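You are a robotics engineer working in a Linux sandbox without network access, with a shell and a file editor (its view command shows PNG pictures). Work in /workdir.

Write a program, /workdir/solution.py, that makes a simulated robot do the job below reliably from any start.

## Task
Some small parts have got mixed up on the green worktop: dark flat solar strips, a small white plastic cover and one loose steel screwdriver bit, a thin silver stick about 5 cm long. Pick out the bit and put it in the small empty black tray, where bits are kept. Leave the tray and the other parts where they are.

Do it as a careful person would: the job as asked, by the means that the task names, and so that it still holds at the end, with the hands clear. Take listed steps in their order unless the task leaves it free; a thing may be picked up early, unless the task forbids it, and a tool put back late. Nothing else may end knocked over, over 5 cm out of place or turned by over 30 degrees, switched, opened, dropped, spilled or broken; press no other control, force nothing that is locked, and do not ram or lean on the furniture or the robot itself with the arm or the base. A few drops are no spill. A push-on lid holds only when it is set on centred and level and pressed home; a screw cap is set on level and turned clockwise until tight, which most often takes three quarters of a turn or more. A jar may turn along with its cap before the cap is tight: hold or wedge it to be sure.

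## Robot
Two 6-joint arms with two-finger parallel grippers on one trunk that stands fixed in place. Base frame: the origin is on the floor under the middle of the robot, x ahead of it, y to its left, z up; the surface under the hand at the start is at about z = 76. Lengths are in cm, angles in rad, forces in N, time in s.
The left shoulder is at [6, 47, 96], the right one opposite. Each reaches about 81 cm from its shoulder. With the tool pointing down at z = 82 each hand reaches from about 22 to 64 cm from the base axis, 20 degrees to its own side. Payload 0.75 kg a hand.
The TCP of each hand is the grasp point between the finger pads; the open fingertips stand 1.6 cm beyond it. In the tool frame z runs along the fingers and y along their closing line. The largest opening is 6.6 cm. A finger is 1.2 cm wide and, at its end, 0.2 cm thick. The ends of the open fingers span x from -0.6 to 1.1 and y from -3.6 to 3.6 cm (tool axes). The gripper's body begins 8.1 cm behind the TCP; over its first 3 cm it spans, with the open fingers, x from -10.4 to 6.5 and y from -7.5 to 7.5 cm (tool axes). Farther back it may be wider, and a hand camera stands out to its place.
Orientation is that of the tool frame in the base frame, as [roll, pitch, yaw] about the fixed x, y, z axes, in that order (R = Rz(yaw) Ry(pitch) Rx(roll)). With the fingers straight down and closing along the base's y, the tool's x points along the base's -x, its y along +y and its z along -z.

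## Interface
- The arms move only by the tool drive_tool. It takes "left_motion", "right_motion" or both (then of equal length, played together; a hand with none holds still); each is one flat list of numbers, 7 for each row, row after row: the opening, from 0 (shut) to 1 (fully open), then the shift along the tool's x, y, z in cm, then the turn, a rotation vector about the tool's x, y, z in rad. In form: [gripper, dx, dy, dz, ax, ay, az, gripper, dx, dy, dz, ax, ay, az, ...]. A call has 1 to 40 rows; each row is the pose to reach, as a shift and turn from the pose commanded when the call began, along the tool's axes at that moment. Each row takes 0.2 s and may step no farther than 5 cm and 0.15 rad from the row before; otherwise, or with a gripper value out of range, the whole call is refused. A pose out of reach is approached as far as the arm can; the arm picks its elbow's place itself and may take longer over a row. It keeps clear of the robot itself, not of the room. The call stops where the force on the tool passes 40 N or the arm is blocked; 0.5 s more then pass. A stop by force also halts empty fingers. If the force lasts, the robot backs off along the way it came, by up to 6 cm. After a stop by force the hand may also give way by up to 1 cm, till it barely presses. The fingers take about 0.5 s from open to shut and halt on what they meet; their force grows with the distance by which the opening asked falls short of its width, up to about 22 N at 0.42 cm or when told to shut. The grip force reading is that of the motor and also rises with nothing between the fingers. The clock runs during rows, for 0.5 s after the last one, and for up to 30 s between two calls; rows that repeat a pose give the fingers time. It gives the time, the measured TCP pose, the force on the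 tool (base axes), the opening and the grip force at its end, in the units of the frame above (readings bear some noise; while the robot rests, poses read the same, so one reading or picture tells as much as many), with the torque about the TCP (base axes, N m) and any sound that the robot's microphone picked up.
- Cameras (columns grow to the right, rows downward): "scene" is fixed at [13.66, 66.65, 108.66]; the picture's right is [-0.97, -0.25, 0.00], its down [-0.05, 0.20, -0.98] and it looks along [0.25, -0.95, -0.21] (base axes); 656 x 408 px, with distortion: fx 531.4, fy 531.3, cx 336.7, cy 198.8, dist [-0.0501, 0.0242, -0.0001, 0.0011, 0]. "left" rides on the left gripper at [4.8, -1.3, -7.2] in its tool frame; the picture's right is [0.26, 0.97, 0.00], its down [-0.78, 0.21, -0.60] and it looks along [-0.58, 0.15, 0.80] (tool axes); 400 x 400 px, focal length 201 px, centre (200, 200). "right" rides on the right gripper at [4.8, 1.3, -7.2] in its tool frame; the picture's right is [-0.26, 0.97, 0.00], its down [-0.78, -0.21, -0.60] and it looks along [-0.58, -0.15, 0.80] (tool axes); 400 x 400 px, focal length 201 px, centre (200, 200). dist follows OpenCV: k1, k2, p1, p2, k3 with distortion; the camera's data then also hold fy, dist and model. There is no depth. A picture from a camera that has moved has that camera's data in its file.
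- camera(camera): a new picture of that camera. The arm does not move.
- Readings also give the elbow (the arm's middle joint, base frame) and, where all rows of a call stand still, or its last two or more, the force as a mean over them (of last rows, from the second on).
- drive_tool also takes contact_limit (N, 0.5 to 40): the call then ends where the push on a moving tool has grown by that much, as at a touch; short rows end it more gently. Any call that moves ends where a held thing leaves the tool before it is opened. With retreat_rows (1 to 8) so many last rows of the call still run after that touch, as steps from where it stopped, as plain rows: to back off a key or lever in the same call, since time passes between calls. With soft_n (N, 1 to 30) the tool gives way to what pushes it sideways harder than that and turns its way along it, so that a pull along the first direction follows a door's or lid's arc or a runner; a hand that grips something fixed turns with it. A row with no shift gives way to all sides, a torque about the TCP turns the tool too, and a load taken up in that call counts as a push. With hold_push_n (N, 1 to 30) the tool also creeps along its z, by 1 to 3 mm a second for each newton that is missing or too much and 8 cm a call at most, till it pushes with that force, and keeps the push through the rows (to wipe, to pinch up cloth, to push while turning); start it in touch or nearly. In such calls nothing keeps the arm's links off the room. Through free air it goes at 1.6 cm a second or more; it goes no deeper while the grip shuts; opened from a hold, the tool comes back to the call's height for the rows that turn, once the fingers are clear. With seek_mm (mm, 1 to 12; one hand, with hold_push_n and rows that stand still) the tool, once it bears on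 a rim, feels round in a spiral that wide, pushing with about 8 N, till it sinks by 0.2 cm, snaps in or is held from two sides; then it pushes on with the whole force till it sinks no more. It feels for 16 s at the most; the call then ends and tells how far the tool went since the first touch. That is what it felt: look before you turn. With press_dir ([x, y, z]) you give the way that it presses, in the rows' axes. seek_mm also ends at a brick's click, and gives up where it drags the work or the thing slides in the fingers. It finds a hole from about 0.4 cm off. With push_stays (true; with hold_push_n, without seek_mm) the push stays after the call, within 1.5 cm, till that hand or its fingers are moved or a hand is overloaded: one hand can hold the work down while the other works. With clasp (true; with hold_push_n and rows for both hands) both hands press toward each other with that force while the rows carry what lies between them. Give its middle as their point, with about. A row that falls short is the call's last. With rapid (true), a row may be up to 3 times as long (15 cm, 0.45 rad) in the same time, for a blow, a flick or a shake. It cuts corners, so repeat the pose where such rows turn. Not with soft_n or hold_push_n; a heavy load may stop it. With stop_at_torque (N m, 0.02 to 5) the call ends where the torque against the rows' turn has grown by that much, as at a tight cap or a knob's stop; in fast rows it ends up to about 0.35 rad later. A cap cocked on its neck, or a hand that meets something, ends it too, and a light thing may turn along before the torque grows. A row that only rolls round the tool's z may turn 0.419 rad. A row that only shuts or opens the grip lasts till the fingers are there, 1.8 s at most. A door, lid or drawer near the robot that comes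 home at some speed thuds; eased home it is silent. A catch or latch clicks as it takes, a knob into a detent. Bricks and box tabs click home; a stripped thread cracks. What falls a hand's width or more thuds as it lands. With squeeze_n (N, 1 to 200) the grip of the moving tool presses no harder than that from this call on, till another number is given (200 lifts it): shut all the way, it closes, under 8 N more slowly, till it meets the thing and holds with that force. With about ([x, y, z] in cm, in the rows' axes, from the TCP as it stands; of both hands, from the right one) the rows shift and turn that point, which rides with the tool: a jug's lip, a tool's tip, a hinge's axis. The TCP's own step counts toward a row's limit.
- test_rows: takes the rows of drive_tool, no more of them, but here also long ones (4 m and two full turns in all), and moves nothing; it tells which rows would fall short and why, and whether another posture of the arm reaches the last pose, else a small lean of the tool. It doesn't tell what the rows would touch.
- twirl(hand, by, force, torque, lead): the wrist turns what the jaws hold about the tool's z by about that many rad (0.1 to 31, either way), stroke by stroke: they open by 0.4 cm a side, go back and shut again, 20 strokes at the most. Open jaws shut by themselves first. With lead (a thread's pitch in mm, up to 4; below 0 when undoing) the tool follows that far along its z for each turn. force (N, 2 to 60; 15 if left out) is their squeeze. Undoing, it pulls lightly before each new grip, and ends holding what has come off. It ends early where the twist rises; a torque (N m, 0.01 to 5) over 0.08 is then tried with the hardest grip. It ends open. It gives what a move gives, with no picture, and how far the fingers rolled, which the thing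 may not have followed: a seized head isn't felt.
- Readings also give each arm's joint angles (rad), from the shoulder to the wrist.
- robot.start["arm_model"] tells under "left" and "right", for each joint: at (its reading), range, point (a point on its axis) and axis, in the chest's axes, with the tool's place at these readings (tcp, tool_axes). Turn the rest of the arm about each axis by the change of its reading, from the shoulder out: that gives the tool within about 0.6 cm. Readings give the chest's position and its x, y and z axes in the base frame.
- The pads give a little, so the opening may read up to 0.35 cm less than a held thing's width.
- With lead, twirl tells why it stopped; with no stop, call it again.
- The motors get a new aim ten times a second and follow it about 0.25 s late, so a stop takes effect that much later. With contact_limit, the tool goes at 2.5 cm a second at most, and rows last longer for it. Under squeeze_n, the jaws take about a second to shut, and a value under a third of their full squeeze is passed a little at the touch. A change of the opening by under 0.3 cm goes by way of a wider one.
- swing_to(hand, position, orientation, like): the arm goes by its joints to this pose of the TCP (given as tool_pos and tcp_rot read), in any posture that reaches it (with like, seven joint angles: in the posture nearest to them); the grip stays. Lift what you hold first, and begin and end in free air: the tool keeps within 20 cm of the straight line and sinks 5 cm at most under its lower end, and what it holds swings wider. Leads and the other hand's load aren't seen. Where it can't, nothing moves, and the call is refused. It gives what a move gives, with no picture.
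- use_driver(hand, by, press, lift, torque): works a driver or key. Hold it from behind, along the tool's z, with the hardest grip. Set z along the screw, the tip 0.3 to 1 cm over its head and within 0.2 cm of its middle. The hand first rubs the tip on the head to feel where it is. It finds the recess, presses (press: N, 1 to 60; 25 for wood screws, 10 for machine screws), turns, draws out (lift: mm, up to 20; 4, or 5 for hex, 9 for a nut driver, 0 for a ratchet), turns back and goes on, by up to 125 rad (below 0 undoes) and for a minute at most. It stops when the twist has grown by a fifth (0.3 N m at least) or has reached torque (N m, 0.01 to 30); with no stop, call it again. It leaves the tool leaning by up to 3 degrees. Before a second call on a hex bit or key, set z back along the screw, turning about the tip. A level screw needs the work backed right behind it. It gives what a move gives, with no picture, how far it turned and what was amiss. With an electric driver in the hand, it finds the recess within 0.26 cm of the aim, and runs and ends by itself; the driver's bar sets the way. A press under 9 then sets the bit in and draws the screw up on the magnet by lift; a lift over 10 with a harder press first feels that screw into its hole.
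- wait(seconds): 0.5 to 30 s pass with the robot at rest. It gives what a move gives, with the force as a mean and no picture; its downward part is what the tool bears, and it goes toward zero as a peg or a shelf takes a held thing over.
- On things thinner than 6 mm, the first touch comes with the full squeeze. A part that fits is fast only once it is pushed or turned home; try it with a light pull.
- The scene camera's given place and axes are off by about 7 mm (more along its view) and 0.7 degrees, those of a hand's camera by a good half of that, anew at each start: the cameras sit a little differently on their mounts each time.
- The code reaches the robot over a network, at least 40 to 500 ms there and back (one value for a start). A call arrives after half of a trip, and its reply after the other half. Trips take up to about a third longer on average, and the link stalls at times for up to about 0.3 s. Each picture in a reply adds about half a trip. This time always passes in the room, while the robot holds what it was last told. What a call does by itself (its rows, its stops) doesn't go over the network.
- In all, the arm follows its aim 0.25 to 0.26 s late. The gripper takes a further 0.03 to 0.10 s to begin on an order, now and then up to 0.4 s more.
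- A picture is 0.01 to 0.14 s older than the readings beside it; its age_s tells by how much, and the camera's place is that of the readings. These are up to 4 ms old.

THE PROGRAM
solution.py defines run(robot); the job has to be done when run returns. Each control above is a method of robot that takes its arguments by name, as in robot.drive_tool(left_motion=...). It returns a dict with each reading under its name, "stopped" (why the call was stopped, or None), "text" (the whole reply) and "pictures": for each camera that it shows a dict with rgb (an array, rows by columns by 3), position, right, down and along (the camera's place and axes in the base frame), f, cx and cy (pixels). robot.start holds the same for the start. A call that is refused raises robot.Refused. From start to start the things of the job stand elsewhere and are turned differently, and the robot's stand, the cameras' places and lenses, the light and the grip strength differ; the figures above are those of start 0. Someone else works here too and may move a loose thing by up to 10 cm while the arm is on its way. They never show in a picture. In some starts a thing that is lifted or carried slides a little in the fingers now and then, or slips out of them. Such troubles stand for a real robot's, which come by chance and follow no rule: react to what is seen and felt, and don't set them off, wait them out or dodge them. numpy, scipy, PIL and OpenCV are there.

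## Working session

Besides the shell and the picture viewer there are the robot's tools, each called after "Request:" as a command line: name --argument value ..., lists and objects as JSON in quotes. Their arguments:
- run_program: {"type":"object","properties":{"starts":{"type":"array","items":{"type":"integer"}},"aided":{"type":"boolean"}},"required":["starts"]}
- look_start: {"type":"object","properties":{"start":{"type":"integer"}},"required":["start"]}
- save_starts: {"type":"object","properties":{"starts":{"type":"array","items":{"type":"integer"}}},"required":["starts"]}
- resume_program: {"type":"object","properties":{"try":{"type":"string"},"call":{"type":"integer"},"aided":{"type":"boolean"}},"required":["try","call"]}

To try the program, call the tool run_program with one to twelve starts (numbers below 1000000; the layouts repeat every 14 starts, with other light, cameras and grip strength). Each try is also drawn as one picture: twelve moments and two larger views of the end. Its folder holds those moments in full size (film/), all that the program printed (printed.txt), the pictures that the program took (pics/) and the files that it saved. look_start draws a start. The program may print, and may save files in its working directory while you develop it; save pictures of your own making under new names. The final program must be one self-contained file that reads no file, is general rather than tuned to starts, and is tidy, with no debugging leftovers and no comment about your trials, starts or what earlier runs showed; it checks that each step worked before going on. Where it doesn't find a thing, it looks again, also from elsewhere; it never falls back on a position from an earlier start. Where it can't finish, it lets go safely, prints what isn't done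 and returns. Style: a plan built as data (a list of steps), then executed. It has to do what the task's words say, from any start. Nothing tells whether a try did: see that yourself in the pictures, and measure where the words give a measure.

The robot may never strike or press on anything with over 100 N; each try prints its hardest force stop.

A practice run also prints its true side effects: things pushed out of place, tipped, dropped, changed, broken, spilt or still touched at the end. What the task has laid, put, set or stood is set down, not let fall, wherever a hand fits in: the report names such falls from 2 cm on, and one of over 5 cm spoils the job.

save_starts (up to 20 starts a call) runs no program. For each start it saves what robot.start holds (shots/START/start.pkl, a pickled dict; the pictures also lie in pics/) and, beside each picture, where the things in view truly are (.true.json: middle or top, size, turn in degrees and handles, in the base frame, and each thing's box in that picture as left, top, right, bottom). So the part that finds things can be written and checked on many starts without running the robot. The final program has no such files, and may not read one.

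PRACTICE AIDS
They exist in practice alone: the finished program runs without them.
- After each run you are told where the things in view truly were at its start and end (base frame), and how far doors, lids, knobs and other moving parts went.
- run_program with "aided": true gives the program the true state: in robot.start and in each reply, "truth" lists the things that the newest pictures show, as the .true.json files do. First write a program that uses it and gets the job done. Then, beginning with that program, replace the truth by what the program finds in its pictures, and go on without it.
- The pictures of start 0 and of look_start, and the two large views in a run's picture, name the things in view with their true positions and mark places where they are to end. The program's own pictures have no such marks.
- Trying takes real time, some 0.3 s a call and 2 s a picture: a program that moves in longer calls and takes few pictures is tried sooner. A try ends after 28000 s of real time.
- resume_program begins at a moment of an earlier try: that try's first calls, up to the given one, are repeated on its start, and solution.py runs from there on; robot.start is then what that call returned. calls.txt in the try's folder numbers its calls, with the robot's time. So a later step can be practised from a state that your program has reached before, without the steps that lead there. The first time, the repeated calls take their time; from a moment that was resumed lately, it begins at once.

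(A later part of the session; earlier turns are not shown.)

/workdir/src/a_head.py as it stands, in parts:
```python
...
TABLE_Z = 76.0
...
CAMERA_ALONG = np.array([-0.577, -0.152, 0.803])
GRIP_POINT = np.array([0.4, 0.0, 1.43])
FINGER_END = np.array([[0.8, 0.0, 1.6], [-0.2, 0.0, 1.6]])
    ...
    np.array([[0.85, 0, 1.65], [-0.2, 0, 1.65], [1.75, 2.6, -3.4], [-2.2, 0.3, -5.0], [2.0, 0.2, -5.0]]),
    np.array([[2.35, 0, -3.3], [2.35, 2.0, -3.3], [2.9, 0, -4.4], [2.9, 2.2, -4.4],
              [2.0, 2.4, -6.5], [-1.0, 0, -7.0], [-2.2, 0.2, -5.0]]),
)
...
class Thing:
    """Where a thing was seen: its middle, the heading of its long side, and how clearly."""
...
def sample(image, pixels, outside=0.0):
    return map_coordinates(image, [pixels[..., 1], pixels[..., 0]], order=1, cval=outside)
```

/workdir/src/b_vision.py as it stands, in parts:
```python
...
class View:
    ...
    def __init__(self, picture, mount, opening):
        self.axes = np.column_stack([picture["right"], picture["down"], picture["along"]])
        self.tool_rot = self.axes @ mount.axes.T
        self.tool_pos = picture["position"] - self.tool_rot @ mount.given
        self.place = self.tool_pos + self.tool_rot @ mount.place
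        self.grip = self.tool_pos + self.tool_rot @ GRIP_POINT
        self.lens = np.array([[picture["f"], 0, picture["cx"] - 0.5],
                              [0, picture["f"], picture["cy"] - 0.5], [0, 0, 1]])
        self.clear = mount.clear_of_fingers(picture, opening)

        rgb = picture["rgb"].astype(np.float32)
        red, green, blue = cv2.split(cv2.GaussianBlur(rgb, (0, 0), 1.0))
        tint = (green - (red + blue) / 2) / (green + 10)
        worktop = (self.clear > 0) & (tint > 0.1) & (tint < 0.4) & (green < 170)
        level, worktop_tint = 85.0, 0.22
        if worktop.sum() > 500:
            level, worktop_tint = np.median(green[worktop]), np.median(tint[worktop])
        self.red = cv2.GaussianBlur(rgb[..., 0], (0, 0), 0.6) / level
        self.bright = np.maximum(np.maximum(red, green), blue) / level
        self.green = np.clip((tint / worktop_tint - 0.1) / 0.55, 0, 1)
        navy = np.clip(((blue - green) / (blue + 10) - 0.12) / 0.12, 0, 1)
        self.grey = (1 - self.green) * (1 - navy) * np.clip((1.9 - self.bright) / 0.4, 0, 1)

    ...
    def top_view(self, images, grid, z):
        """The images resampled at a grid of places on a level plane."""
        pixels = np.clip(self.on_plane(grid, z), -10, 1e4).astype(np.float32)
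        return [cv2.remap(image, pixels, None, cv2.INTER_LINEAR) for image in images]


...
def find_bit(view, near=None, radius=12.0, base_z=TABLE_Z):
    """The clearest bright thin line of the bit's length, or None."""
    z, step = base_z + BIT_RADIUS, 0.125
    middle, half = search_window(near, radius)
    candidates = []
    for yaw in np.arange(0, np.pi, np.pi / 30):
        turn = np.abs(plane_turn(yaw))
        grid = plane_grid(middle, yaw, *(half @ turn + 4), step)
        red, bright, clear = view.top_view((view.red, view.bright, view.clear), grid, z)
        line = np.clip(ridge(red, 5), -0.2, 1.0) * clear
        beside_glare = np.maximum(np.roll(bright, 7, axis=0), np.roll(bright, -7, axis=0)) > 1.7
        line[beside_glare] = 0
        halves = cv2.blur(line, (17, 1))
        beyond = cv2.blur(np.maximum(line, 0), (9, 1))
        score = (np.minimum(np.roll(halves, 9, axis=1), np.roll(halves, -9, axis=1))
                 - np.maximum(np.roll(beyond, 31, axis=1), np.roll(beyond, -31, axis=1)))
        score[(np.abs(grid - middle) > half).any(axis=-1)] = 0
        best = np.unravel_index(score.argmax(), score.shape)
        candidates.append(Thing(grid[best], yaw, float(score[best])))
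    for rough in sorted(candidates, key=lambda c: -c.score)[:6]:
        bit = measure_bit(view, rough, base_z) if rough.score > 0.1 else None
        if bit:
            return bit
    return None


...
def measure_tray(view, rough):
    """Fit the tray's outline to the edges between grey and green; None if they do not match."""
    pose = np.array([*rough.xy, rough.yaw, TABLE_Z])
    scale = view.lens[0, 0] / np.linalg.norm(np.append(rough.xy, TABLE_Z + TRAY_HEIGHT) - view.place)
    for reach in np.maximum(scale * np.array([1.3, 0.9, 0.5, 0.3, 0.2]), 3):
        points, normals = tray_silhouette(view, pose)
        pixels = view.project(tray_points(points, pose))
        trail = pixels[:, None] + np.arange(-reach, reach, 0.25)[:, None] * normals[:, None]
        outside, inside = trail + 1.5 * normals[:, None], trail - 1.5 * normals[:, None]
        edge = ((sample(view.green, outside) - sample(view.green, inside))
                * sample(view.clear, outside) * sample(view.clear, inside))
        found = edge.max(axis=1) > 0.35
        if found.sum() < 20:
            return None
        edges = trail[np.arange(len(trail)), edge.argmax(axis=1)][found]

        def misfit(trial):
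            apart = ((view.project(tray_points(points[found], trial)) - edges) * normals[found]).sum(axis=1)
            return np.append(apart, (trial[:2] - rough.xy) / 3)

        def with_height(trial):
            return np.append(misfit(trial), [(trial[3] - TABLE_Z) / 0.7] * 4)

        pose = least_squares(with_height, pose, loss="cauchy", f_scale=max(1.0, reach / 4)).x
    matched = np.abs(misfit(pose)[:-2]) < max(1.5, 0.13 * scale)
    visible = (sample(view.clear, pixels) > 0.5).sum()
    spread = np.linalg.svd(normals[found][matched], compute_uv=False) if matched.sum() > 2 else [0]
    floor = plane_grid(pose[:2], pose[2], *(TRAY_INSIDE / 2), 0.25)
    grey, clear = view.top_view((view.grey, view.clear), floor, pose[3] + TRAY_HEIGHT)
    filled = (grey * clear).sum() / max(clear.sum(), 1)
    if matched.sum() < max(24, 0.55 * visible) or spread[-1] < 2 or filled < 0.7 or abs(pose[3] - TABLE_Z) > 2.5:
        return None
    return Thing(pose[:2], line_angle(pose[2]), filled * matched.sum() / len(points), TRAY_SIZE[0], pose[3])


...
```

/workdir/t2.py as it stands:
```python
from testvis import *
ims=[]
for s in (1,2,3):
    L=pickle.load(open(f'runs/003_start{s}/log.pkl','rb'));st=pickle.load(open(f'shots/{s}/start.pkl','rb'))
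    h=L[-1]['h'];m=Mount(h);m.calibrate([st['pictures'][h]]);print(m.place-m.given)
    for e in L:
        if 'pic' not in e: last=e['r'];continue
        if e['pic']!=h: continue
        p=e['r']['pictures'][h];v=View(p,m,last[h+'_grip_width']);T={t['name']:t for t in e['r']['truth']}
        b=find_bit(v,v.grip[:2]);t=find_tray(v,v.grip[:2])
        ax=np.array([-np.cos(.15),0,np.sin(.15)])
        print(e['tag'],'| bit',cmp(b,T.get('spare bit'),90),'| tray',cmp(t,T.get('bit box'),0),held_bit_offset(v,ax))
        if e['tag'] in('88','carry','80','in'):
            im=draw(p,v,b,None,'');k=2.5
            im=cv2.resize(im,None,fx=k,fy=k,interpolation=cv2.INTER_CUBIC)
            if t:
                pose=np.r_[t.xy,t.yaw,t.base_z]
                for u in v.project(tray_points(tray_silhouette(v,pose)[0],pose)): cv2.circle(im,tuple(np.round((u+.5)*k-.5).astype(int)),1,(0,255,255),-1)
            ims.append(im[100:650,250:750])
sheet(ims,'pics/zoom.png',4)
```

View /workdir/pics/zoom.png

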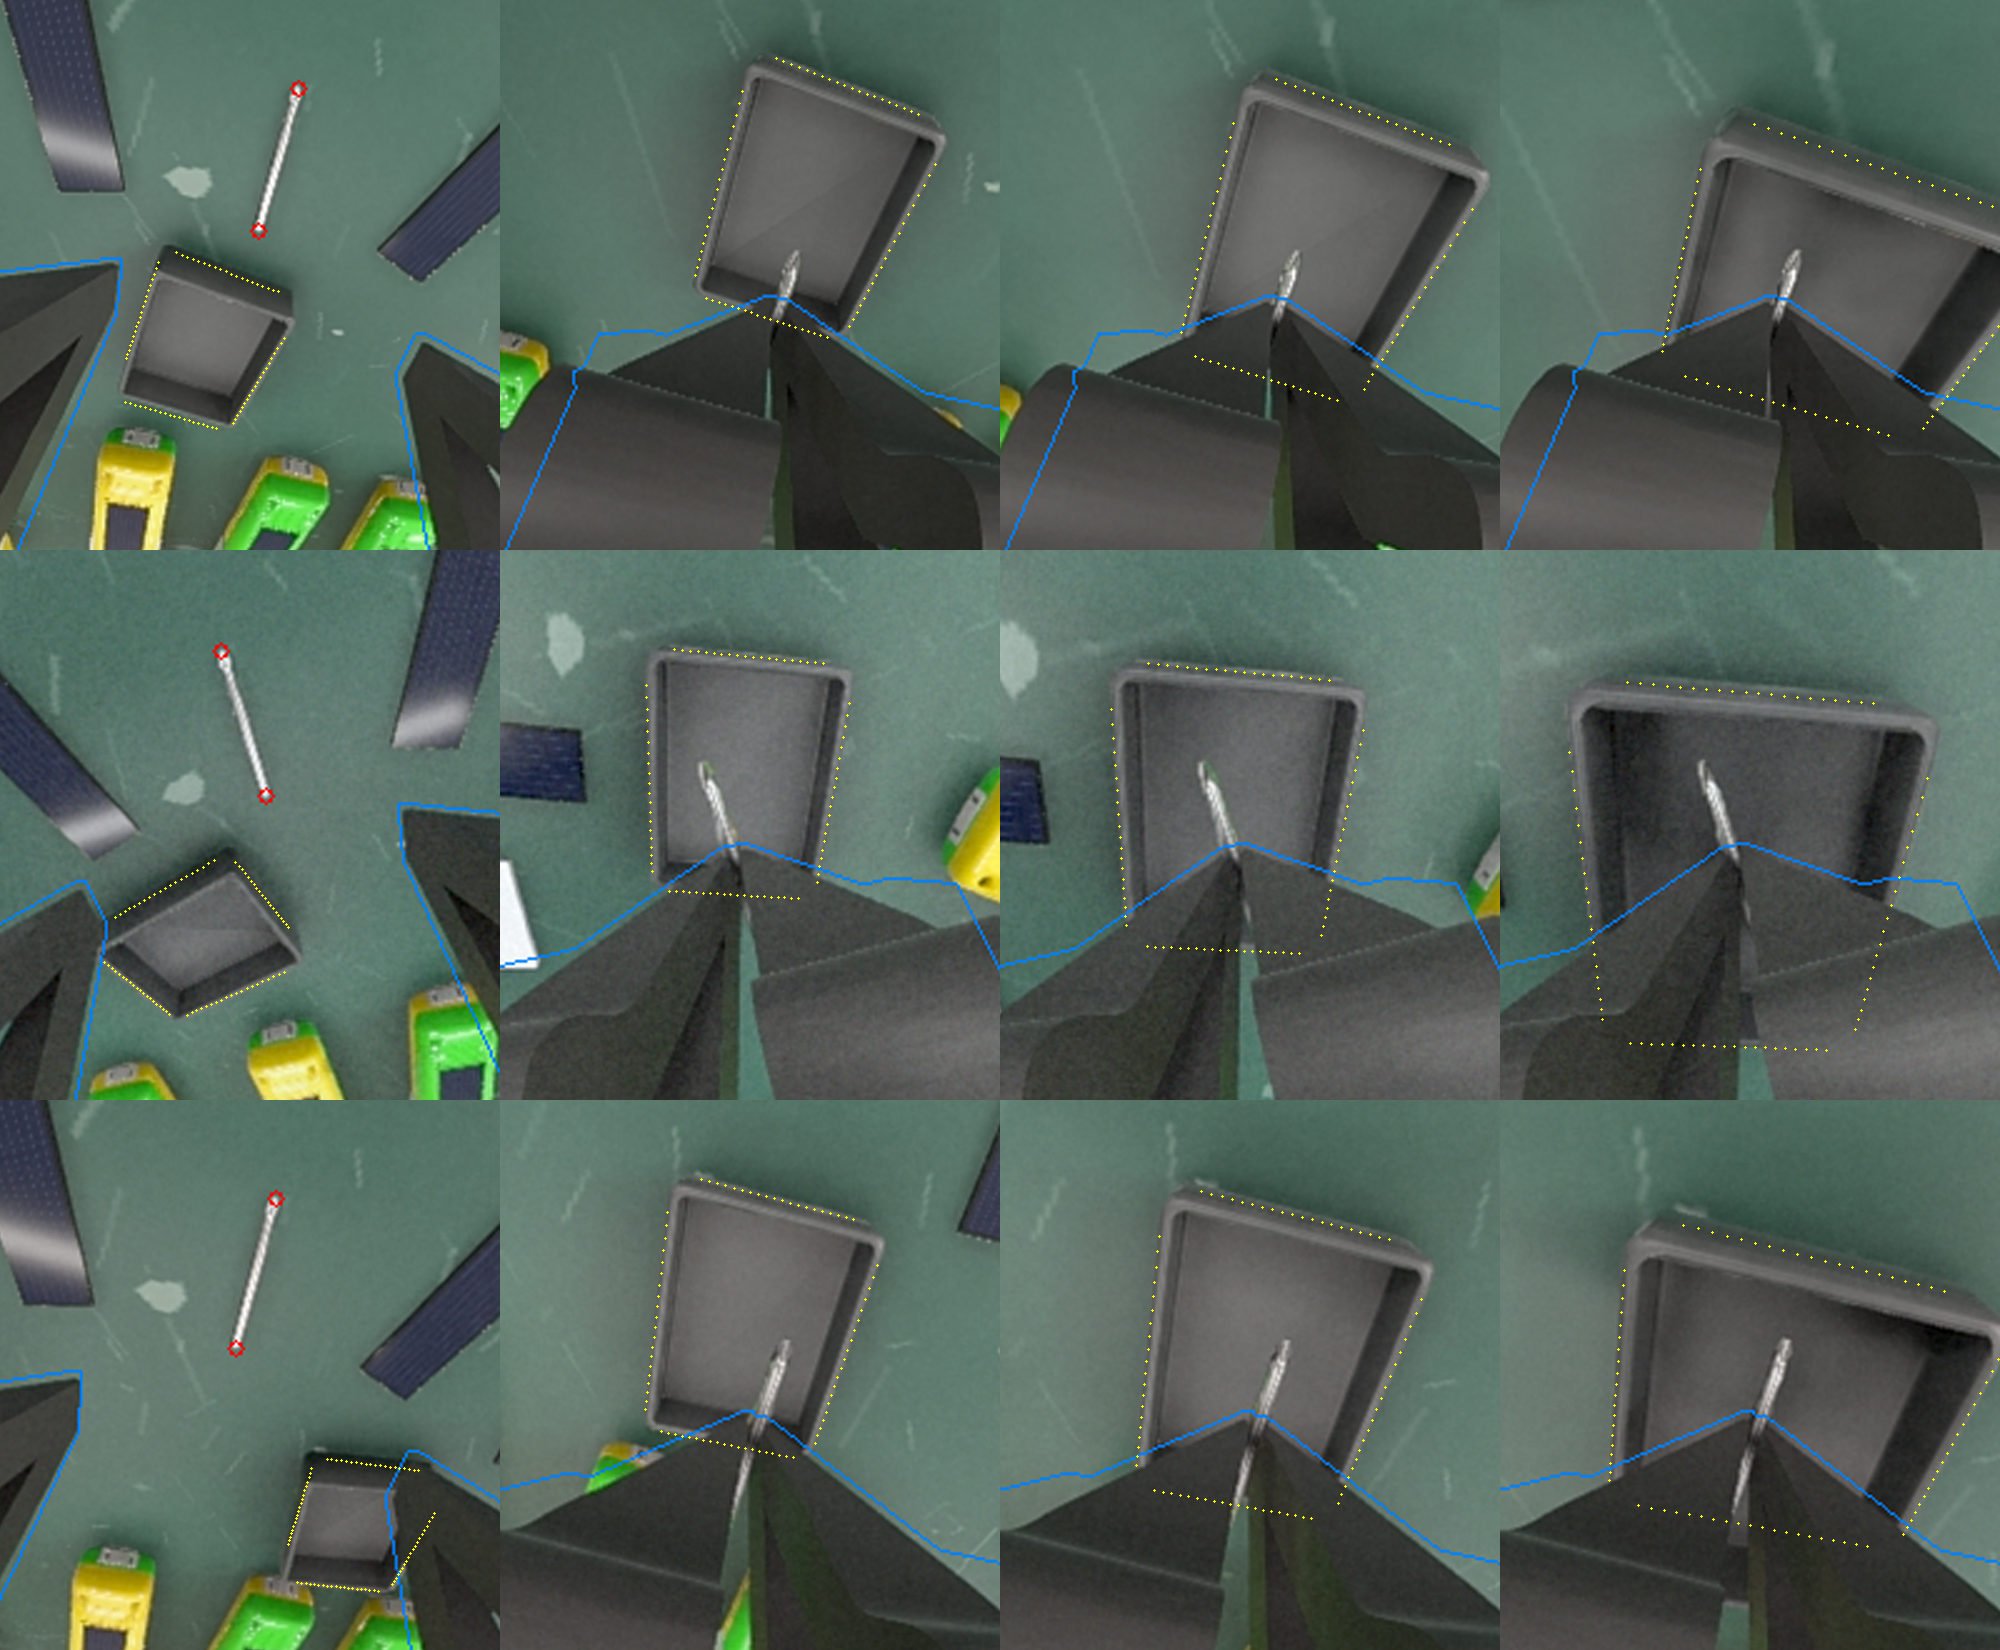

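```bash
cd /workdir && cat runs/003_start1/printed.txt | cut -c1-260 | head -60; cat runs/003_start1/calls.txt | cut -c1-200 | head -50; python -c "
import pickle
s=pickle.load(open('shots/1/start.pkl','rb'))
print(s.keys()); print(s['arm_model']['left']); print({k:(v if k!='rgb' else v.shape) for k,v in s['pictures']['left'].items()})
"
```

```text
park t 1.5 cmd [ 32. -26. 100.] err [ 0.04  0.05 -1.  ] dq [-3. 31. -1.  7.  5. -5.] F None w 6.59 0.1 None []
survey t 2.9 cmd [38.  8. 96.] err [-0.26  0.5  -0.65] dq [-2.  1. 14.  5.  9. -0.] F None w 6.59 0.0 None []
88 t 5.3 cmd [33.5  2.  88. ] err [-0.06  0.44 -0.63] dq [-2.  6. 13. -3.  1.  2.] F [-9.04, 17.19, 0.37] w 6.59 0.1 None []
83 t 7.2 cmd [33.5  2.  83. ] err [ 0.06  0.1  -0.17] dq [-2.  6. -6.  2.  8.  1.] F [2.24, -2.58, 4.93] w 2.59 0.0 None []
y+ t 8.7 cmd [33.5  3.  83. ] err [-0.41  0.37 -1.78] dq [ 3. 35. -1.  2.  3.  6.] F [6.44, -13.17, -1.24] w 2.59 0.0 None []
y- t 9.9 cmd [33.5  2.  83. ] err [-0.06  0.53 -0.73] dq [-4.  6. 13.  1. -0.  1.] F [-7.68, 15.69, 0.67] w 2.59 0.1 None []
x+ t 11.2 cmd [34.5  2.  83. ] err [-0.34  0.34 -0.63] dq [ 3.  4. 15. -2. -2.  7.] F [-10.13, 17.18, 1.38] w 2.59 0.0 None []
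x- t 12.5 cmd [33.5  2.  83. ] err [ 0.    0.37 -1.02] dq [-4. 20. -1.  1.  3. -1.] F [4.87, -7.44, 2.38] w 2.59 0.1 None []
79 t 14.3 cmd [33.5  2.  79. ] err [ 0.03  0.24 -0.25] dq [-2.  4.  1.  2.  6.  1.] F [1.72, -2.26, 5.14] w 2.59 0.0 None []
78 t 15.8 cmd [33.5  2.  78. ] err [ 0.01  0.24 -0.24] dq [-2.  4. -1. -0.  6.  2.] F [1.6, -1.8, 5.38] w 2.59 0.1 None []
77.5 t 17.1 cmd [33.5  2.  77.5] err [0.03 0.17 0.07] dq [-2. -2. -2. -1.  9.  0.] F [0.89, -1.94, 10.45] w 2.62 0.9 None []
77 t 18.3 cmd [33.5  2.  77. ] err [0.04 0.14 0.57] dq [ -2. -12.  -3.   0.  18.   0.] F [-4.1, 6.86, 15.79] w 2.69 2.8 None []
76.5 t 19.6 cmd [33.5  2.  76.5] err [0.03 0.11 1.08] dq [ -0. -21.  -3.   0.  26.  -2.] F [-6.7, 11.23, 21.95] w 2.75 5.2 None []
76 t 20.8 cmd [33.5  2.  76. ] err [0.04 0.08 1.57] dq [ -0. -31.  -1.  -3.  34.  -1.] F [-4.63, 6.93, 28.68] w 2.82 7.6 None []
75.6 t 22.1 cmd [33.5  2.  75.6] err [0.05 0.05 1.95] dq [ -0. -39.  -1.  -2.  39.  -2.] F [-10.61, 15.8, 33.53] w 2.88 8.7 None []
shut t 23.2 cmd [33.5  2.  75.6] err [ 0.11 -0.38  1.99] dq [  5. -35.  -6.  -7.  25.  -0.] F [-10.61, 17.06, 33.9] w 2.08 0.0 stopped in row 1 (left hand): the force on the tool passed its limit at 49 N (the readings are from after the stop); the commanded po
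lift t 25.7 cmd [33.5  2.  84. ] err [-0.21  0.53  0.25] dq [  3.   2. -11. -10.  47.  -2.] F [-0.08, -0.12, -8.51] w 0.22 33.1 None ['stops so far: 1, the hardest at 49 N']
carry t 28.2 cmd [41.7  0.9 84. ] err [-0.15  0.05  2.52] dq [  4. -36. -16. -10.  46.   7.] F [-15.96, 19.93, -0.94] w 0.22 33.3 None ['stops so far: 1, the hardest at 49 N']
80 t 29.9 cmd [41.7  0.9 80. ] err [ 0.06 -0.21  3.02] dq [  4. -44. -17. -10.  48.   7.] F [1.72, -3.3, 5.52] w 0.22 33.3 None ['stops so far: 1, the hardest at 49 N']
79 t 31.4 cmd [41.7  0.9 79. ] err [ 0.1  -0.21  3.  ] dq [  4. -45. -13. -10.  45.   7.] F [1.74, -3.52, 5.26] w 0.22 33.0 None ['stops so far: 1, the hardest at 49 N']
78 t 32.6 cmd [41.7  0.9 78. ] err [ 0.1  -0.16  3.07] dq [  3. -50.  -7. -10.  42.   6.] F [1.65, -3.88, 5.2] w 0.22 33.0 None ['stops so far: 1, the hardest at 49 N']
77.5 t 33.9 cmd [41.7  0.9 77.5] err [ 0.13 -0.18  2.97] dq [  3. -49.  -8. -10.  42.   6.] F [-0.1, -1.41, 4.73] w 0.22 33.4 None ['stops so far: 1, the hardest at 49 N']
77 t 35.1 cmd [41.7  0.9 77. ] err [ 0.15 -0.14  2.91] dq [  3. -49.  -5. -10.  40.   6.] F [0.03, -0.89, 5.06] w 0.22 33.1 None ['stops so far: 1, the hardest at 49 N']
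76.5 t 36.4 cmd [41.7  0.9 76.5] err [ 0.16 -0.14  2.95] dq [  3. -49.  -5. -10.  42.   6.] F [-1.84, 1.1, 4.66] w 0.22 33.6 None ['stops so far: 1, the hardest at 49 N']
76 t 37.6 cmd [41.7  0.9 76. ] err [ 0.17 -0.14  2.92] dq [  3. -49.  -4. -10.  41.   6.] F [-1.05, 0.21, 4.97] w 0.22 32.5 None ['stops so far: 1, the hardest at 49 N']
open t 40.1 cmd [41.7  0.9 76. ] err [ 0.21 -0.22  2.85] dq [  3. -49.  -4. -10.  36.   6.] F [7.16, -9.3, 0.62] w 1.34 0.1 None ['stops so far: 1, the hardest at 49 N']
up t 42.4 cmd [41.7  0.9 86. ] err [-0.27  0.4  -0.01] dq [  1.  12. -26.  -6.  52.   2.] F [-0.3, -0.44, -8.22] w 1.34 0.1 None ['stops so far: 1, the hardest at 49 N']
wide t 44.9 cmd [41.7  0.9 90. ] err [-0.01  0.23  0.38] dq [ -1.  14. -39.   6.  53. -22.] F [11.52, -18.8, -2.54] w 6.56 0.1 None ['stops so far: 1, the hardest at 49 N']
1 1.5 s swing_to
2 1.7 s camera
3 2.9 s swing_to
4 3.0 s camera
5 5.3 s drive_tool
6 5.5 s camera
7 7.2 s drive_tool
8 7.3 s camera
9 8.7 s drive_tool
10 9.9 s drive_tool
11 11.2 s drive_tool
12 12.5 s drive_tool
13 12.6 s camera
14 14.3 s drive_tool
15 14.5 s camera
16 15.8 s drive_tool
17 17.1 s drive_tool
18 18.3 s drive_tool
19 19.6 s drive_tool
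20 20.8 s drive_tool
21 22.1 s drive_tool
22 22.2 s camera
23 23.2 s drive_tool
24 23.3 s camera
25 25.7 s drive_tool
26 25.9 s camera
27 26.1 s camera
28 28.2 s drive_tool
29 28.4 s camera
30 29.9 s drive_tool
31 30.0 s camera
32 31.4 s drive_tool
33 32.6 s drive_tool
34 33.9 s drive_tool
35 35.1 s drive_tool
36 36.4 s drive_tool
37 37.6 s drive_tool
38 37.8 s camera
39 40.1 s drive_tool
40 40.2 s camera
41 42.4 s drive_tool
42 42.5 s camera
43 44.9 s drive_tool
44 45.0 s camera
dict_keys(['stopped', 'text', 'time_s', 'left_tool_pos', 'left_tcp_rot', 'left_ft_force', 'left_torque', 'left_grip_width', 'left_grip_force', 'left_joint angles', 'left_elbow', 'right_tool_pos', 'right_tcp_rot', 'right_ft_force', 'right_torque', 'right_grip_width', 'right_grip_force', 'right_joint angles', 'right_elbow', 'chest position', 'chest axes', 'pictures', 'arm_model'])
{'at': [0.89361, 0.23911, 0.0, 1.47864, -0.00052, 1.43501, 0.89151], 'range': [[-3.05433, 3.05433], [-1.81514, 1.22173], [0.0, 0.0], [0.03491, 3.10669], [-3.05433, 3.05433], [-1.8326, 2.19911], [-3.05433, 3.05433]], 'point': [[6.0, 47.0, -4.8], [6.0, 47.0, 0.0], [6.0, 47.0, 0.0], [14.08, 36.95, 27.74], [26.47, 21.53, 24.81], [32.67, 13.82, 23.34], [32.6, 13.92, 12.87]], 'axis': [[0.0, 0.0, -1.0], [0.7793, 0.6266, 0.0], [0.0, 0.0, 0.0], [0.7793, 0.6266, 0.0], [-0.6198, 0.7709, 0.1465], [0.7794, 0.6265, 0.0005], [0.0067, -0.0091, 0.9999]], 'slides': [False, False, False, False, False, False, False], 'tcp': [32.55, 14.01, 3.37], 'tool_axes': [[-1.0, 0.0013, 0.0059], [0.0014, 1.0, 0.0091], [-0.0059, 0.0091, -0.9999]]}
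{'position': array([ 27.67,  12.65, 106.61]), 'right': array([-0.2545,  0.967 ,  0.0115]), 'down': array([0.7788, 0.1979, 0.5952]), 'along': array([ 0.5734,  0.1604, -0.8035]), 'f': 201.2, 'cx': 200.0, 'cy': 200.0, 'age_s': 0.081, 'rgb': (400, 400, 3)}
```

```bash
cd /workdir && python - <<'E'
import re
a=open('src/a_head.py').read()
a=a.replace("GRIP_POINT = np.array([0.4, 0.0, 1.43])","GRIP_POINT = np.array([0.65, 0.0, 1.46])")
a=a.replace("""    np.array([[2.35, 0, -3.3], [2.35, 2.0, -3.3], [2.9, 0, -4.4], [2.9, 2.2, -4.4],
              [2.0, 2.4, -6.5], [-1.0, 0, -7.0], [-2.2, 0.2, -5.0]]),""","""    np.array([[2.35, 0, -3.3], [2.35, 2.0, -3.3], [2.9, 0, -4.4], [2.9, 2.2, -4.4],
              [2.9, 2.6, -6.5], [-1.0, 0, -7.0], [-2.2, 0.2, -5.0]]),""")
open('src/a_head.py','w').write(a)
b=open('src/b_vision.py').read()
b=b.replace("""        tint = (green - (red + blue) / 2) / (green + 10)
""","""        chroma = green - (red + blue) / 2
        tint = chroma / (green + 10)
""")
b=b.replace("""        self.green = np.clip((tint / worktop_tint - 0.1) / 0.55, 0, 1)
""","""        self.chroma = np.clip(chroma / (worktop_tint * level), 0, 1.3)
        self.green = np.clip((tint / worktop_tint - 0.1) / 0.55, 0, 1)
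        vivid = (self.bright > 1.3) & (np.minimum(red, blue) < 0.5 * level * self.bright)
        self.vivid = vivid.astype(np.float32)
""")
b=b.replace("""        red, bright, clear = view.top_view((view.red, view.bright, view.clear), grid, z)
""","""        red, bright, clear, vivid = view.top_view((view.red, view.bright, view.clear, view.vivid), grid, z)
""")
b=b.replace("""        score[(np.abs(grid - middle) > half).any(axis=-1)] = 0
        best = np.unravel_index(score.argmax(), score.shape)
        candidates.append(Thing(grid[best], yaw, float(score[best])))
    for rough""","""        score[(np.abs(grid - middle) > half).any(axis=-1) | (cv2.blur(vivid, (41, 25)) > 0.1)] = 0
        best = np.unravel_index(score.argmax(), score.shape)
        candidates.append(Thing(grid[best], yaw, float(score[best])))
    for rough""")
b=b.replace("""        edge = ((sample(view.green, outside) - sample(view.green, inside))
                * sample(view.clear, outside) * sample(view.clear, inside))
        found = edge.max(axis=1) > 0.35
""","""        edge = ((sample(view.chroma, outside) - sample(view.chroma, inside))
                * sample(view.clear, outside) * sample(view.clear, inside) * (1 - sample(view.vivid, outside)))
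        found = edge.max(axis=1) > 0.2
""")
b=b.replace("""            return np.append(apart, (trial[:2] - rough.xy) / 3)

        def with_height(trial):
            return np.append(misfit(trial), [(trial[3] - TABLE_Z) / 0.7] * 4)

        pose = least_squares(with_height, pose, loss="cauchy", f_scale=max(1.0, reach / 4)).x
    matched = np.abs(misfit(pose)[:-2]) < max(1.5, 0.13 * scale)
""","""            return np.append(apart, [*(trial[:2] - rough.xy) / 3, (trial[3] - TABLE_Z) * 2])

        pose = least_squares(misfit, pose, bounds=bounds, loss="cauchy", f_scale=max(1.0, reach / 4)).x
    matched = np.abs(misfit(pose)[:-3]) < max(1.5, 0.13 * scale)
""")
b=b.replace("""    scale = view.lens[0, 0] / np.linalg""","""    bounds = np.array([-1, 1])[:, None] * [np.inf, np.inf, np.inf, 0.9] + [0, 0, 0, TABLE_Z]
    scale = view.lens[0, 0] / np.linalg""")
b=b.replace(" or filled < 0.7 or abs(pose[3] - TABLE_Z) > 2.5:"," or filled < 0.7:")
open('src/b_vision.py','w').write(b)
E
cat src/a_head.py src/b_vision.py > vis.py; python t2.py; python testvis.py 0 14 | cut -c1-150
```

```text
[ 0.35 -0.4  -0.72]
survey | bit BAD [12.29 -1.01] 83d s0.21 L5.4 z0.0 | tray [-0.18  0.86] 1d s0.98 L7.5 z-0.9 None
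88 | bit [-0.14  0.86] 0d s1.00 L5.0 z0.0 | tray [0.25 0.93] -0d s0.95 L7.5 z-0.9 None
83 | bit [0.06 0.87] 0d s1.00 L5.0 z0.0 | tray [0.59 1.06] -0d s0.44 L7.5 z-0.9 -0.9600000000000026
83b | bit [0.07 0.83] 1d s1.00 L5.0 z0.0 | tray none -0.5200000000000022
79 | bit [0.19 0.82] 1d s1.00 L5.0 z0.0 | tray [0.95 1.12] -1d s0.42 L7.5 z-0.9 0.23999999999999844
touch | bit [0.29 0.79] 1d s1.00 L5.0 z0.0 | tray [1.18 1.12] -0d s0.50 L7.5 z-0.9 None
shut | bit none | tray none 0.7999999999999992
lift | bit none | tray none 0.9599999999999993
carry | bit none | tray [-0.    0.66] 0d s0.78 L7.5 z-0.4 0.9599999999999993
80 | bit BAD [0.19 5.15] -2d s0.24 L6.5 z0.0 | tray [0.21 0.63] 0d s0.67 L7.5 z-0.2 0.9999999999999993
in | bit none | tray [0.29 0.63] 0d s0.48 L7.5 z-0.2 0.9599999999999993
open | bit none | tray [0.3  0.62] 1d s0.45 L7.5 z-0.2 None
up | bit [0.18 0.64] -0d s0.99 L4.7 z0.0 | tray [0.01 0.62] 0d s0.75 L7.5 z-0.3 None
wide | bit [0.12 0.99] 0d s0.95 L4.7 z0.0 | tray [-0.01  1.05] 0d s0.65 L7.5 z-0.7 None
[ 0.15  0.11 -0.28]
survey | bit [ 0.55 -0.72] 2d s0.99 L5.2 z0.0 | tray [ 1.1  -0.48] 3d s0.89 L7.5 z-0.3 None
88 | bit [ 0.52 -0.4 ] 2d s0.99 L5.2 z0.0 | tray [ 1.12 -0.29] 2d s0.85 L7.5 z-0.2 None
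83 | bit [ 0.43 -0.25] 2d s1.00 L5.2 z0.0 | tray [ 0.86 -0.05] 4d s0.37 L7.5 z-0.0 None
83b | bit [ 0.35 -0.18] 3d s0.93 L5.2 z0.0 | tray [0.77 0.1 ] 4d s0.44 L7.5 z0.0 None
79 | bit [ 0.33 -0.1 ] 3d s0.95 L5.3 z0.0 | tray [1.86 0.65] -87d s0.47 L7.5 z-0.9 0.1999999999999984
touch | bit [ 0.34 -0.04] 3d s0.99 L5.2 z0.0 | tray [0.76 0.32] 4d s0.48 L7.5 z0.1 0.5599999999999989
shut | bit [ 0.31 -0.06] 3d s1.00 L5.3 z0.0 | tray [0.41 0.71] -87d s0.45 L7.5 z-0.2 0.47999999999999865
lift | bit none | tray none 0.35999999999999854
carry | bit BAD [-9.77 -4.04] -63d s0.22 L4.5 z0.0 | tray [ 0.27 -0.53] 2d s0.70 L7.5 z-0.2 0.3999999999999986
80 | bit none | tray [ 0.21 -0.43] 3d s0.58 L7.5 z-0.3 0.3999999999999986
in | bit none | tray [ 0.14 -0.35] 3d s0.46 L7.5 z-0.3 0.3199999999999985
open | bit [-0.15  0.18] 2d s0.67 L3.9 z0.0 | tray [ 0.17 -0.31] 3d s0.45 L7.5 z-0.3 -1.7763568394002505e-15
up | bit [ 0.35 -0.53] 2d s0.89 L5.2 z0.0 | tray [ 0.23 -0.48] 2d s0.74 L7.5 z-0.3 None
wide | bit [ 0.55 -0.3 ] 3d s0.89 L6.1 z0.0 | tray [ 0.53 -0.53] 3d s0.63 L7.5 z-0.1 None
[0.35 0.08 0.25]
survey | bit [-0.31  0.58] -0d s1.00 L5.1 z0.0 | tray [0.17 0.75] -1d s0.93 L7.5 z-0.9 None
88 | bit [-0.11  0.45] -0d s1.00 L5.1 z0.0 | tray [0.49 0.93] -2d s0.61 L7.5 z-0.9 None
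83 | bit [0.05 0.44] -0d s1.00 L5.1 z0.0 | tray none -0.8400000000000025
83b | bit [0.11 0.45] -0d s1.00 L5.1 z0.0 | tray none None
79 | bit [0.21 0.4 ] -0d s0.99 L5.1 z0.0 | tray none 0.11999999999999833
touch | bit [0.21 0.44] -0d s1.00 L5.1 z0.0 | tray none 0.5599999999999989
shut | bit none | tray none 0.47999999999999865
lift | bit none | tray none 0.47999999999999865
carry | bit none | tray [-0.16  0.2 ] -1d s0.78 L7.5 z-0.1 0.5199999999999989
80 | bit none | tray [0.02 0.26] -1d s0.69 L7.5 z-0.1 0.5199999999999989
in | bit none | tray [0.17 0.26] -1d s0.51 L7.5 z-0.1 0.47999999999999865
open | bit [0.13 0.36] -1d s0.99 L5.0 z0.0 | tray [0.16 0.25] -1d s0.49 L7.5 z-0.1 -0.16000000000000192
up | bit [-0.01  0.3 ] -1d s1.00 L5.2 z0.0 | tray [-0.14  0.22] -1d s0.77 L7.5 z-0.2 None
wide | bit [0.22 0.7 ] -0d s1.00 L4.7 z0.0 | tray [-0.15  0.6 ] -0d s0.70 L7.5 z-0.3 None
0 left [ 0.25 -0.4  -0.63] | bit [0.02 2.02] 2d s0.88 L5.2 z0.0 | tray none | [0.1  1.27 0.2 ]
0 right [ 0.17  0.12 -0.37] | bit [ 0.25 -1.37] 5d s1.00 L4.7 z0.0 | tray [-0.13 -0.57] 5d s0.71 L7.5 z-0.9 | [0.07 1.17 0.29]
1 left [ 0.35 -0.4  -0.72] | bit [-0.8   0.69] 1d s1.00 L5.1 z0.0 | tray [-0.51  0.4 ] 1d s0.64 L7.5 z-0.9 | [0.07 1.24 0.27]
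1 right [ 0.   -0.31  0.57] | bit BAD [6.12 0.05] 84d s0.45 L6.1 z0.0 | tray [1.52 0.28] 3d s0.96 L7.5 z-0.9 | [0.08 1.1  0.3 ]
2 left [-0.4   0.09  0.33] | bit [-0.17  0.88] -2d s0.98 L5.2 z0.0 | tray none | [0.07 1.22 0.18]
2 right [ 0.15  0.11 -0.28] | bit [ 0.67 -0.73] -0d s0.53 L5.1 z0.0 | tray [ 1.24 -0.24] 4d s0.89 L7.5 z-0.3 | [0.07 1.13 0.28]
3 left [0.35 0.08 0.25] | bit [-0.77 -0.  ] -0d s1.00 L5.2 z0.0 | tray [-0.33 -0.31] -0d s0.72 L7.5 z-0.9 | [0.07 1.17 0.29]
3 right [-0.4  -0.4   0.23] | bit [-0.61 -1.06] 4d s0.99 L5.1 z0.0 | tray none | [0.07 1.16 0.23]
4 left [-0.23  0.17 -0.31] | bit [1.77 1.1 ] -2d s1.00 L5.2 z0.0 | tray none | [0.06 1.24 0.3 ]
4 right [ 0.29 -0.28  0.01] | bit [ 0.47 -1.35] -2d s0.90 L4.9 z0.0 | tray [ 0.81 -1.34] -3d s0.51 L7.5 z-0.9 | [0.07 1.17 0.28]
5 left [0.03 0.2  0.24] | bit [-0.33 -1.26] -2d s0.99 L5.3 z0.0 | tray none | [0.07 1.24 0.24]
5 right [-0.37 -0.28  0.27] | bit [0.77 1.47] 0d s0.98 L5.2 z0.0 | tray none | [0.07 1.31 0.22]
6 left [-0.25 -0.17 -0.17] | bit BAD [ 7.59 -7.83] 19d s0.28 L5.3 z0.0 | tray [-1.94  1.47] -4d s0.67 L7.5 z-0.9 | [0.06 1.36 0.3 ]
6 right [ 0.2   0.17 -0.2 ] | bit [ 0.35 -1.76] 3d s0.90 L5.0 z0.0 | tray [ 0.76 -0.94] 3d s0.82 L7.5 z-0.9 | [0.07 1.18 0.28]
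7 left [ 0.35 -0.23  0.08] | bit none | tray [-1.17  0.19] -4d s0.97 L7.5 z-0.9 | [0.07 1.3  0.31]
7 right [-0.12  0.08 -0.24] | bit [ 0.55 -0.27] -0d s0.99 L5.1 z0.0 | tray [1.02 0.01] -1d s0.49 L7.5 z-0.9 | [0.07 1.07 0.27]
8 left [ 0.29  0.12 -0.12] | bit [2.09 1.22] -8d s0.99 L5.0 z0.0 | tray [0.27 0.03] -9d s0.85 L7.5 z-0.9 | [0.07 1.18 0.29]
8 right [ 0.08 -0.03  0.32] | bit BAD [ 10.53 -15.49] 50d s0.19 L5.9 z0.0 | tray [-1.78  1.02] 3d s0.66 L7.5 z-0.2 | [0.06 1.02 0.29]
9 left [ 0.07 -0.15 -0.64] | bit [-0.65 -0.1 ] -1d s1.00 L5.2 z0.0 | tray [-0.57 -0.88] -2d s0.83 L7.5 z-0.9 | [0.09 1.57 0.25]
9 right [-0.23  0.05 -0.4 ] | bit [-0.8   0.48] 3d s0.97 L4.8 z0.0 | tray [-0.31  1.08] 2d s0.87 L7.5 z-0.8 | [0.07 1.28 0.29]
10 left [ 0.05 -0.17  0.19] | bit [-1.26 -0.39] 3d s0.96 L5.2 z0.0 | tray [-1.06 -0.36] 3d s0.55 L7.5 z-0.9 | [0.07 1.23 0.25]
10 right [0.17 0.2  0.07] | bit [ 0.07 -0.46] 1d s0.97 L5.1 z0.0 | tray [ 0.31 -0.07] 1d s0.61 L7.5 z-0.9 | [0.07 1.44 0.27]
11 left [0.4  0.43 0.15] | bit [-0.89 -1.04] -3d s0.98 L5.3 z0.0 | tray [-0.11 -1.5 ] -0d s0.79 L7.5 z-0.9 | [0.06 1.09 0.29]
11 right [-0.32 -0.35  0.07] | bit [-0.55  0.68] 3d s1.00 L5.2 z0.0 | tray none | [0.07 1.24 0.2 ]
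12 left [ 0.12  0.11 -0.48] | bit [-0.53  0.91] -2d s0.94 L5.1 z0.0 | tray none | [0.07 1.1  0.22]
12 right [-0.03 -0.15  0.2 ] | bit [-1.25  0.57] -0d s0.84 L4.3 z0.0 | tray none | [0.07 1.17 0.19]
13 left [-0.17  0.08 -0.08] | bit [0.  0.6] -2d s0.98 L5.2 z0.0 | tray none | [0.07 1.09 0.21]
13 right [-0.25 -0.05  0.56] | bit [-1.33 -0.3 ] -0d s0.71 L3.6 z0.0 | tray none | [0.07 1.2  0.2 ]
```

```bash
cd /workdir && python - <<'E'
import pickle,json,numpy as np
np.set_printoptions(suppress=True,precision=2,linewidth=150)
P={h:[] for h in('left','right')}
for i in range(60):
    s=pickle.load(open(f'shots/{i}/start.pkl','rb'))
    for h in P:P[h].append(list(s[h+'_tool_pos'])+[s[h+'_grip_width']]+list(np.abs(s[h+'_tcp_rot'])))
for h in P: print(h,np.min(P[h],0),np.max(P[h],0))
for i in range(14):
    T={}
    for j in range(i,60,14):
      for c in('scene','left','right'): T.update({t['name']:t for t in json.load(open(f'shots/{j}/pics/000_{c}.true.json'))['things']})
    b=np.array(T['spare bit']['centre'][:2]);t=np.array(T['bit box']['centre'][:2])
    out=[]
    for n,o in T.items():
        if 'size' in o and o['size'][2]>2.5 and n!='bit box':
            c=np.array(o['centre'][:2]);y=np.radians(o['yaw']);R=np.array([[np.cos(y),-np.sin(y)],[np.sin(y),np.cos(y)]])
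            L=(b+np.linspace(0,1,30)[:,None]*(t-b)-c)@R
            d=np.linalg.norm(np.maximum(np.abs(L)-np.array(o['size'][:2])/2,0),axis=1)
            out.append((round(d.min(),1),n,o['size']))
    print(i,b,t,T['bit box']['yaw'],sorted(out)[:2])
E
```

```text
left [26.77  1.39 96.62  6.59  3.13  0.01  3.14] [ 43.68  36.14 109.56   6.61   3.14   0.01   3.14]
right [ 26.24 -39.44  96.58   6.59   3.13   0.     3.14] [ 43.73  -1.69 109.31   6.61   3.14   0.01   3.14]
0 [38.5  2. ] [46.3  6.8] 109.0 [(np.float64(0.0), 'spare bit', [0.4, 0.3, 5.0]), (np.float64(13.9), 'unscrewed torch', [5.5, 5.5, 16.8])]
1 [33.5  2. ] [41.7  0.9] -8.0 [(np.float64(0.0), 'spare bit', [0.4, 0.3, 5.0]), (np.float64(13.5), 'unscrewed torch', [5.5, 5.5, 16.8])]
2 [38.5 -3. ] [46.5 -7.7] 105.0 [(np.float64(0.0), 'spare bit', [0.4, 0.3, 5.0]), (np.float64(15.5), 'green-ringed torch', [5.5, 5.5, 16.8])]
3 [38.5  7. ] [48.4 14.7] 9.0 [(np.float64(0.0), 'spare bit', [0.4, 0.3, 5.0]), (np.float64(14.3), 'unscrewed torch', [5.5, 5.5, 16.8])]
4 [38.5 -3. ] [48.  -1.2] -175.0 [(np.float64(0.0), 'spare bit', [0.4, 0.3, 5.0]), (np.float64(12.1), 'unscrewed torch', [5.5, 5.5, 16.8])]
5 [38.5 -3. ] [47.1 -3. ] -127.0 [(np.float64(0.0), 'spare bit', [0.4, 0.3, 5.0]), (np.float64(13.3), 'unscrewed torch', [5.5, 5.5, 16.8])]
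6 [33.5  7. ] [41.5  1.6] -66.0 [(np.float64(0.0), 'spare bit', [0.4, 0.3, 5.0]), (np.float64(13.8), 'unscrewed torch', [5.5, 5.5, 16.8])]
7 [33.5  2. ] [43.4 14. ] -16.0 [(np.float64(0.0), 'spare bit', [0.4, 0.3, 5.0]), (np.float64(12.6), 'unscrewed torch', [5.5, 5.5, 16.8])]
8 [33.5 -3. ] [ 42.5 -17.9] -44.0 [(np.float64(0.0), 'spare bit', [0.4, 0.3, 5.0]), (np.float64(13.2), 'green-ringed torch', [5.5, 5.5, 16.8])]
9 [33.5 -3. ] [ 43.1 -10.5] -95.0 [(np.float64(0.0), 'spare bit', [0.4, 0.3, 5.0]), (np.float64(12.3), 'unscrewed torch', [5.5, 5.5, 16.8])]
10 [33.5 -3. ] [43.   0.7] -178.0 [(np.float64(0.0), 'spare bit', [0.4, 0.3, 5.0]), (np.float64(12.1), 'unscrewed torch', [5.5, 5.5, 16.8])]
11 [38.5  7. ] [48.4 17. ] 18.0 [(np.float64(0.0), 'spare bit', [0.4, 0.3, 5.0]), (np.float64(15.7), 'unscrewed torch', [5.5, 5.5, 16.8])]
12 [43.5  2. ] [52.1  7.1] 164.0 [(np.float64(0.0), 'spare bit', [0.4, 0.3, 5.0]), (np.float64(13.1), 'unscrewed torch', [5.5, 5.5, 16.8])]
13 [38.5  2. ] [47.3  5.9] 92.0 [(np.float64(0.0), 'spare bit', [0.4, 0.3, 5.0]), (np.float64(15.0), 'unscrewed torch', [5.5, 5.5, 16.8])]
```

```bash
cd /workdir && python testvis.py 0 10 >/dev/null
```

```text
(no output)
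```

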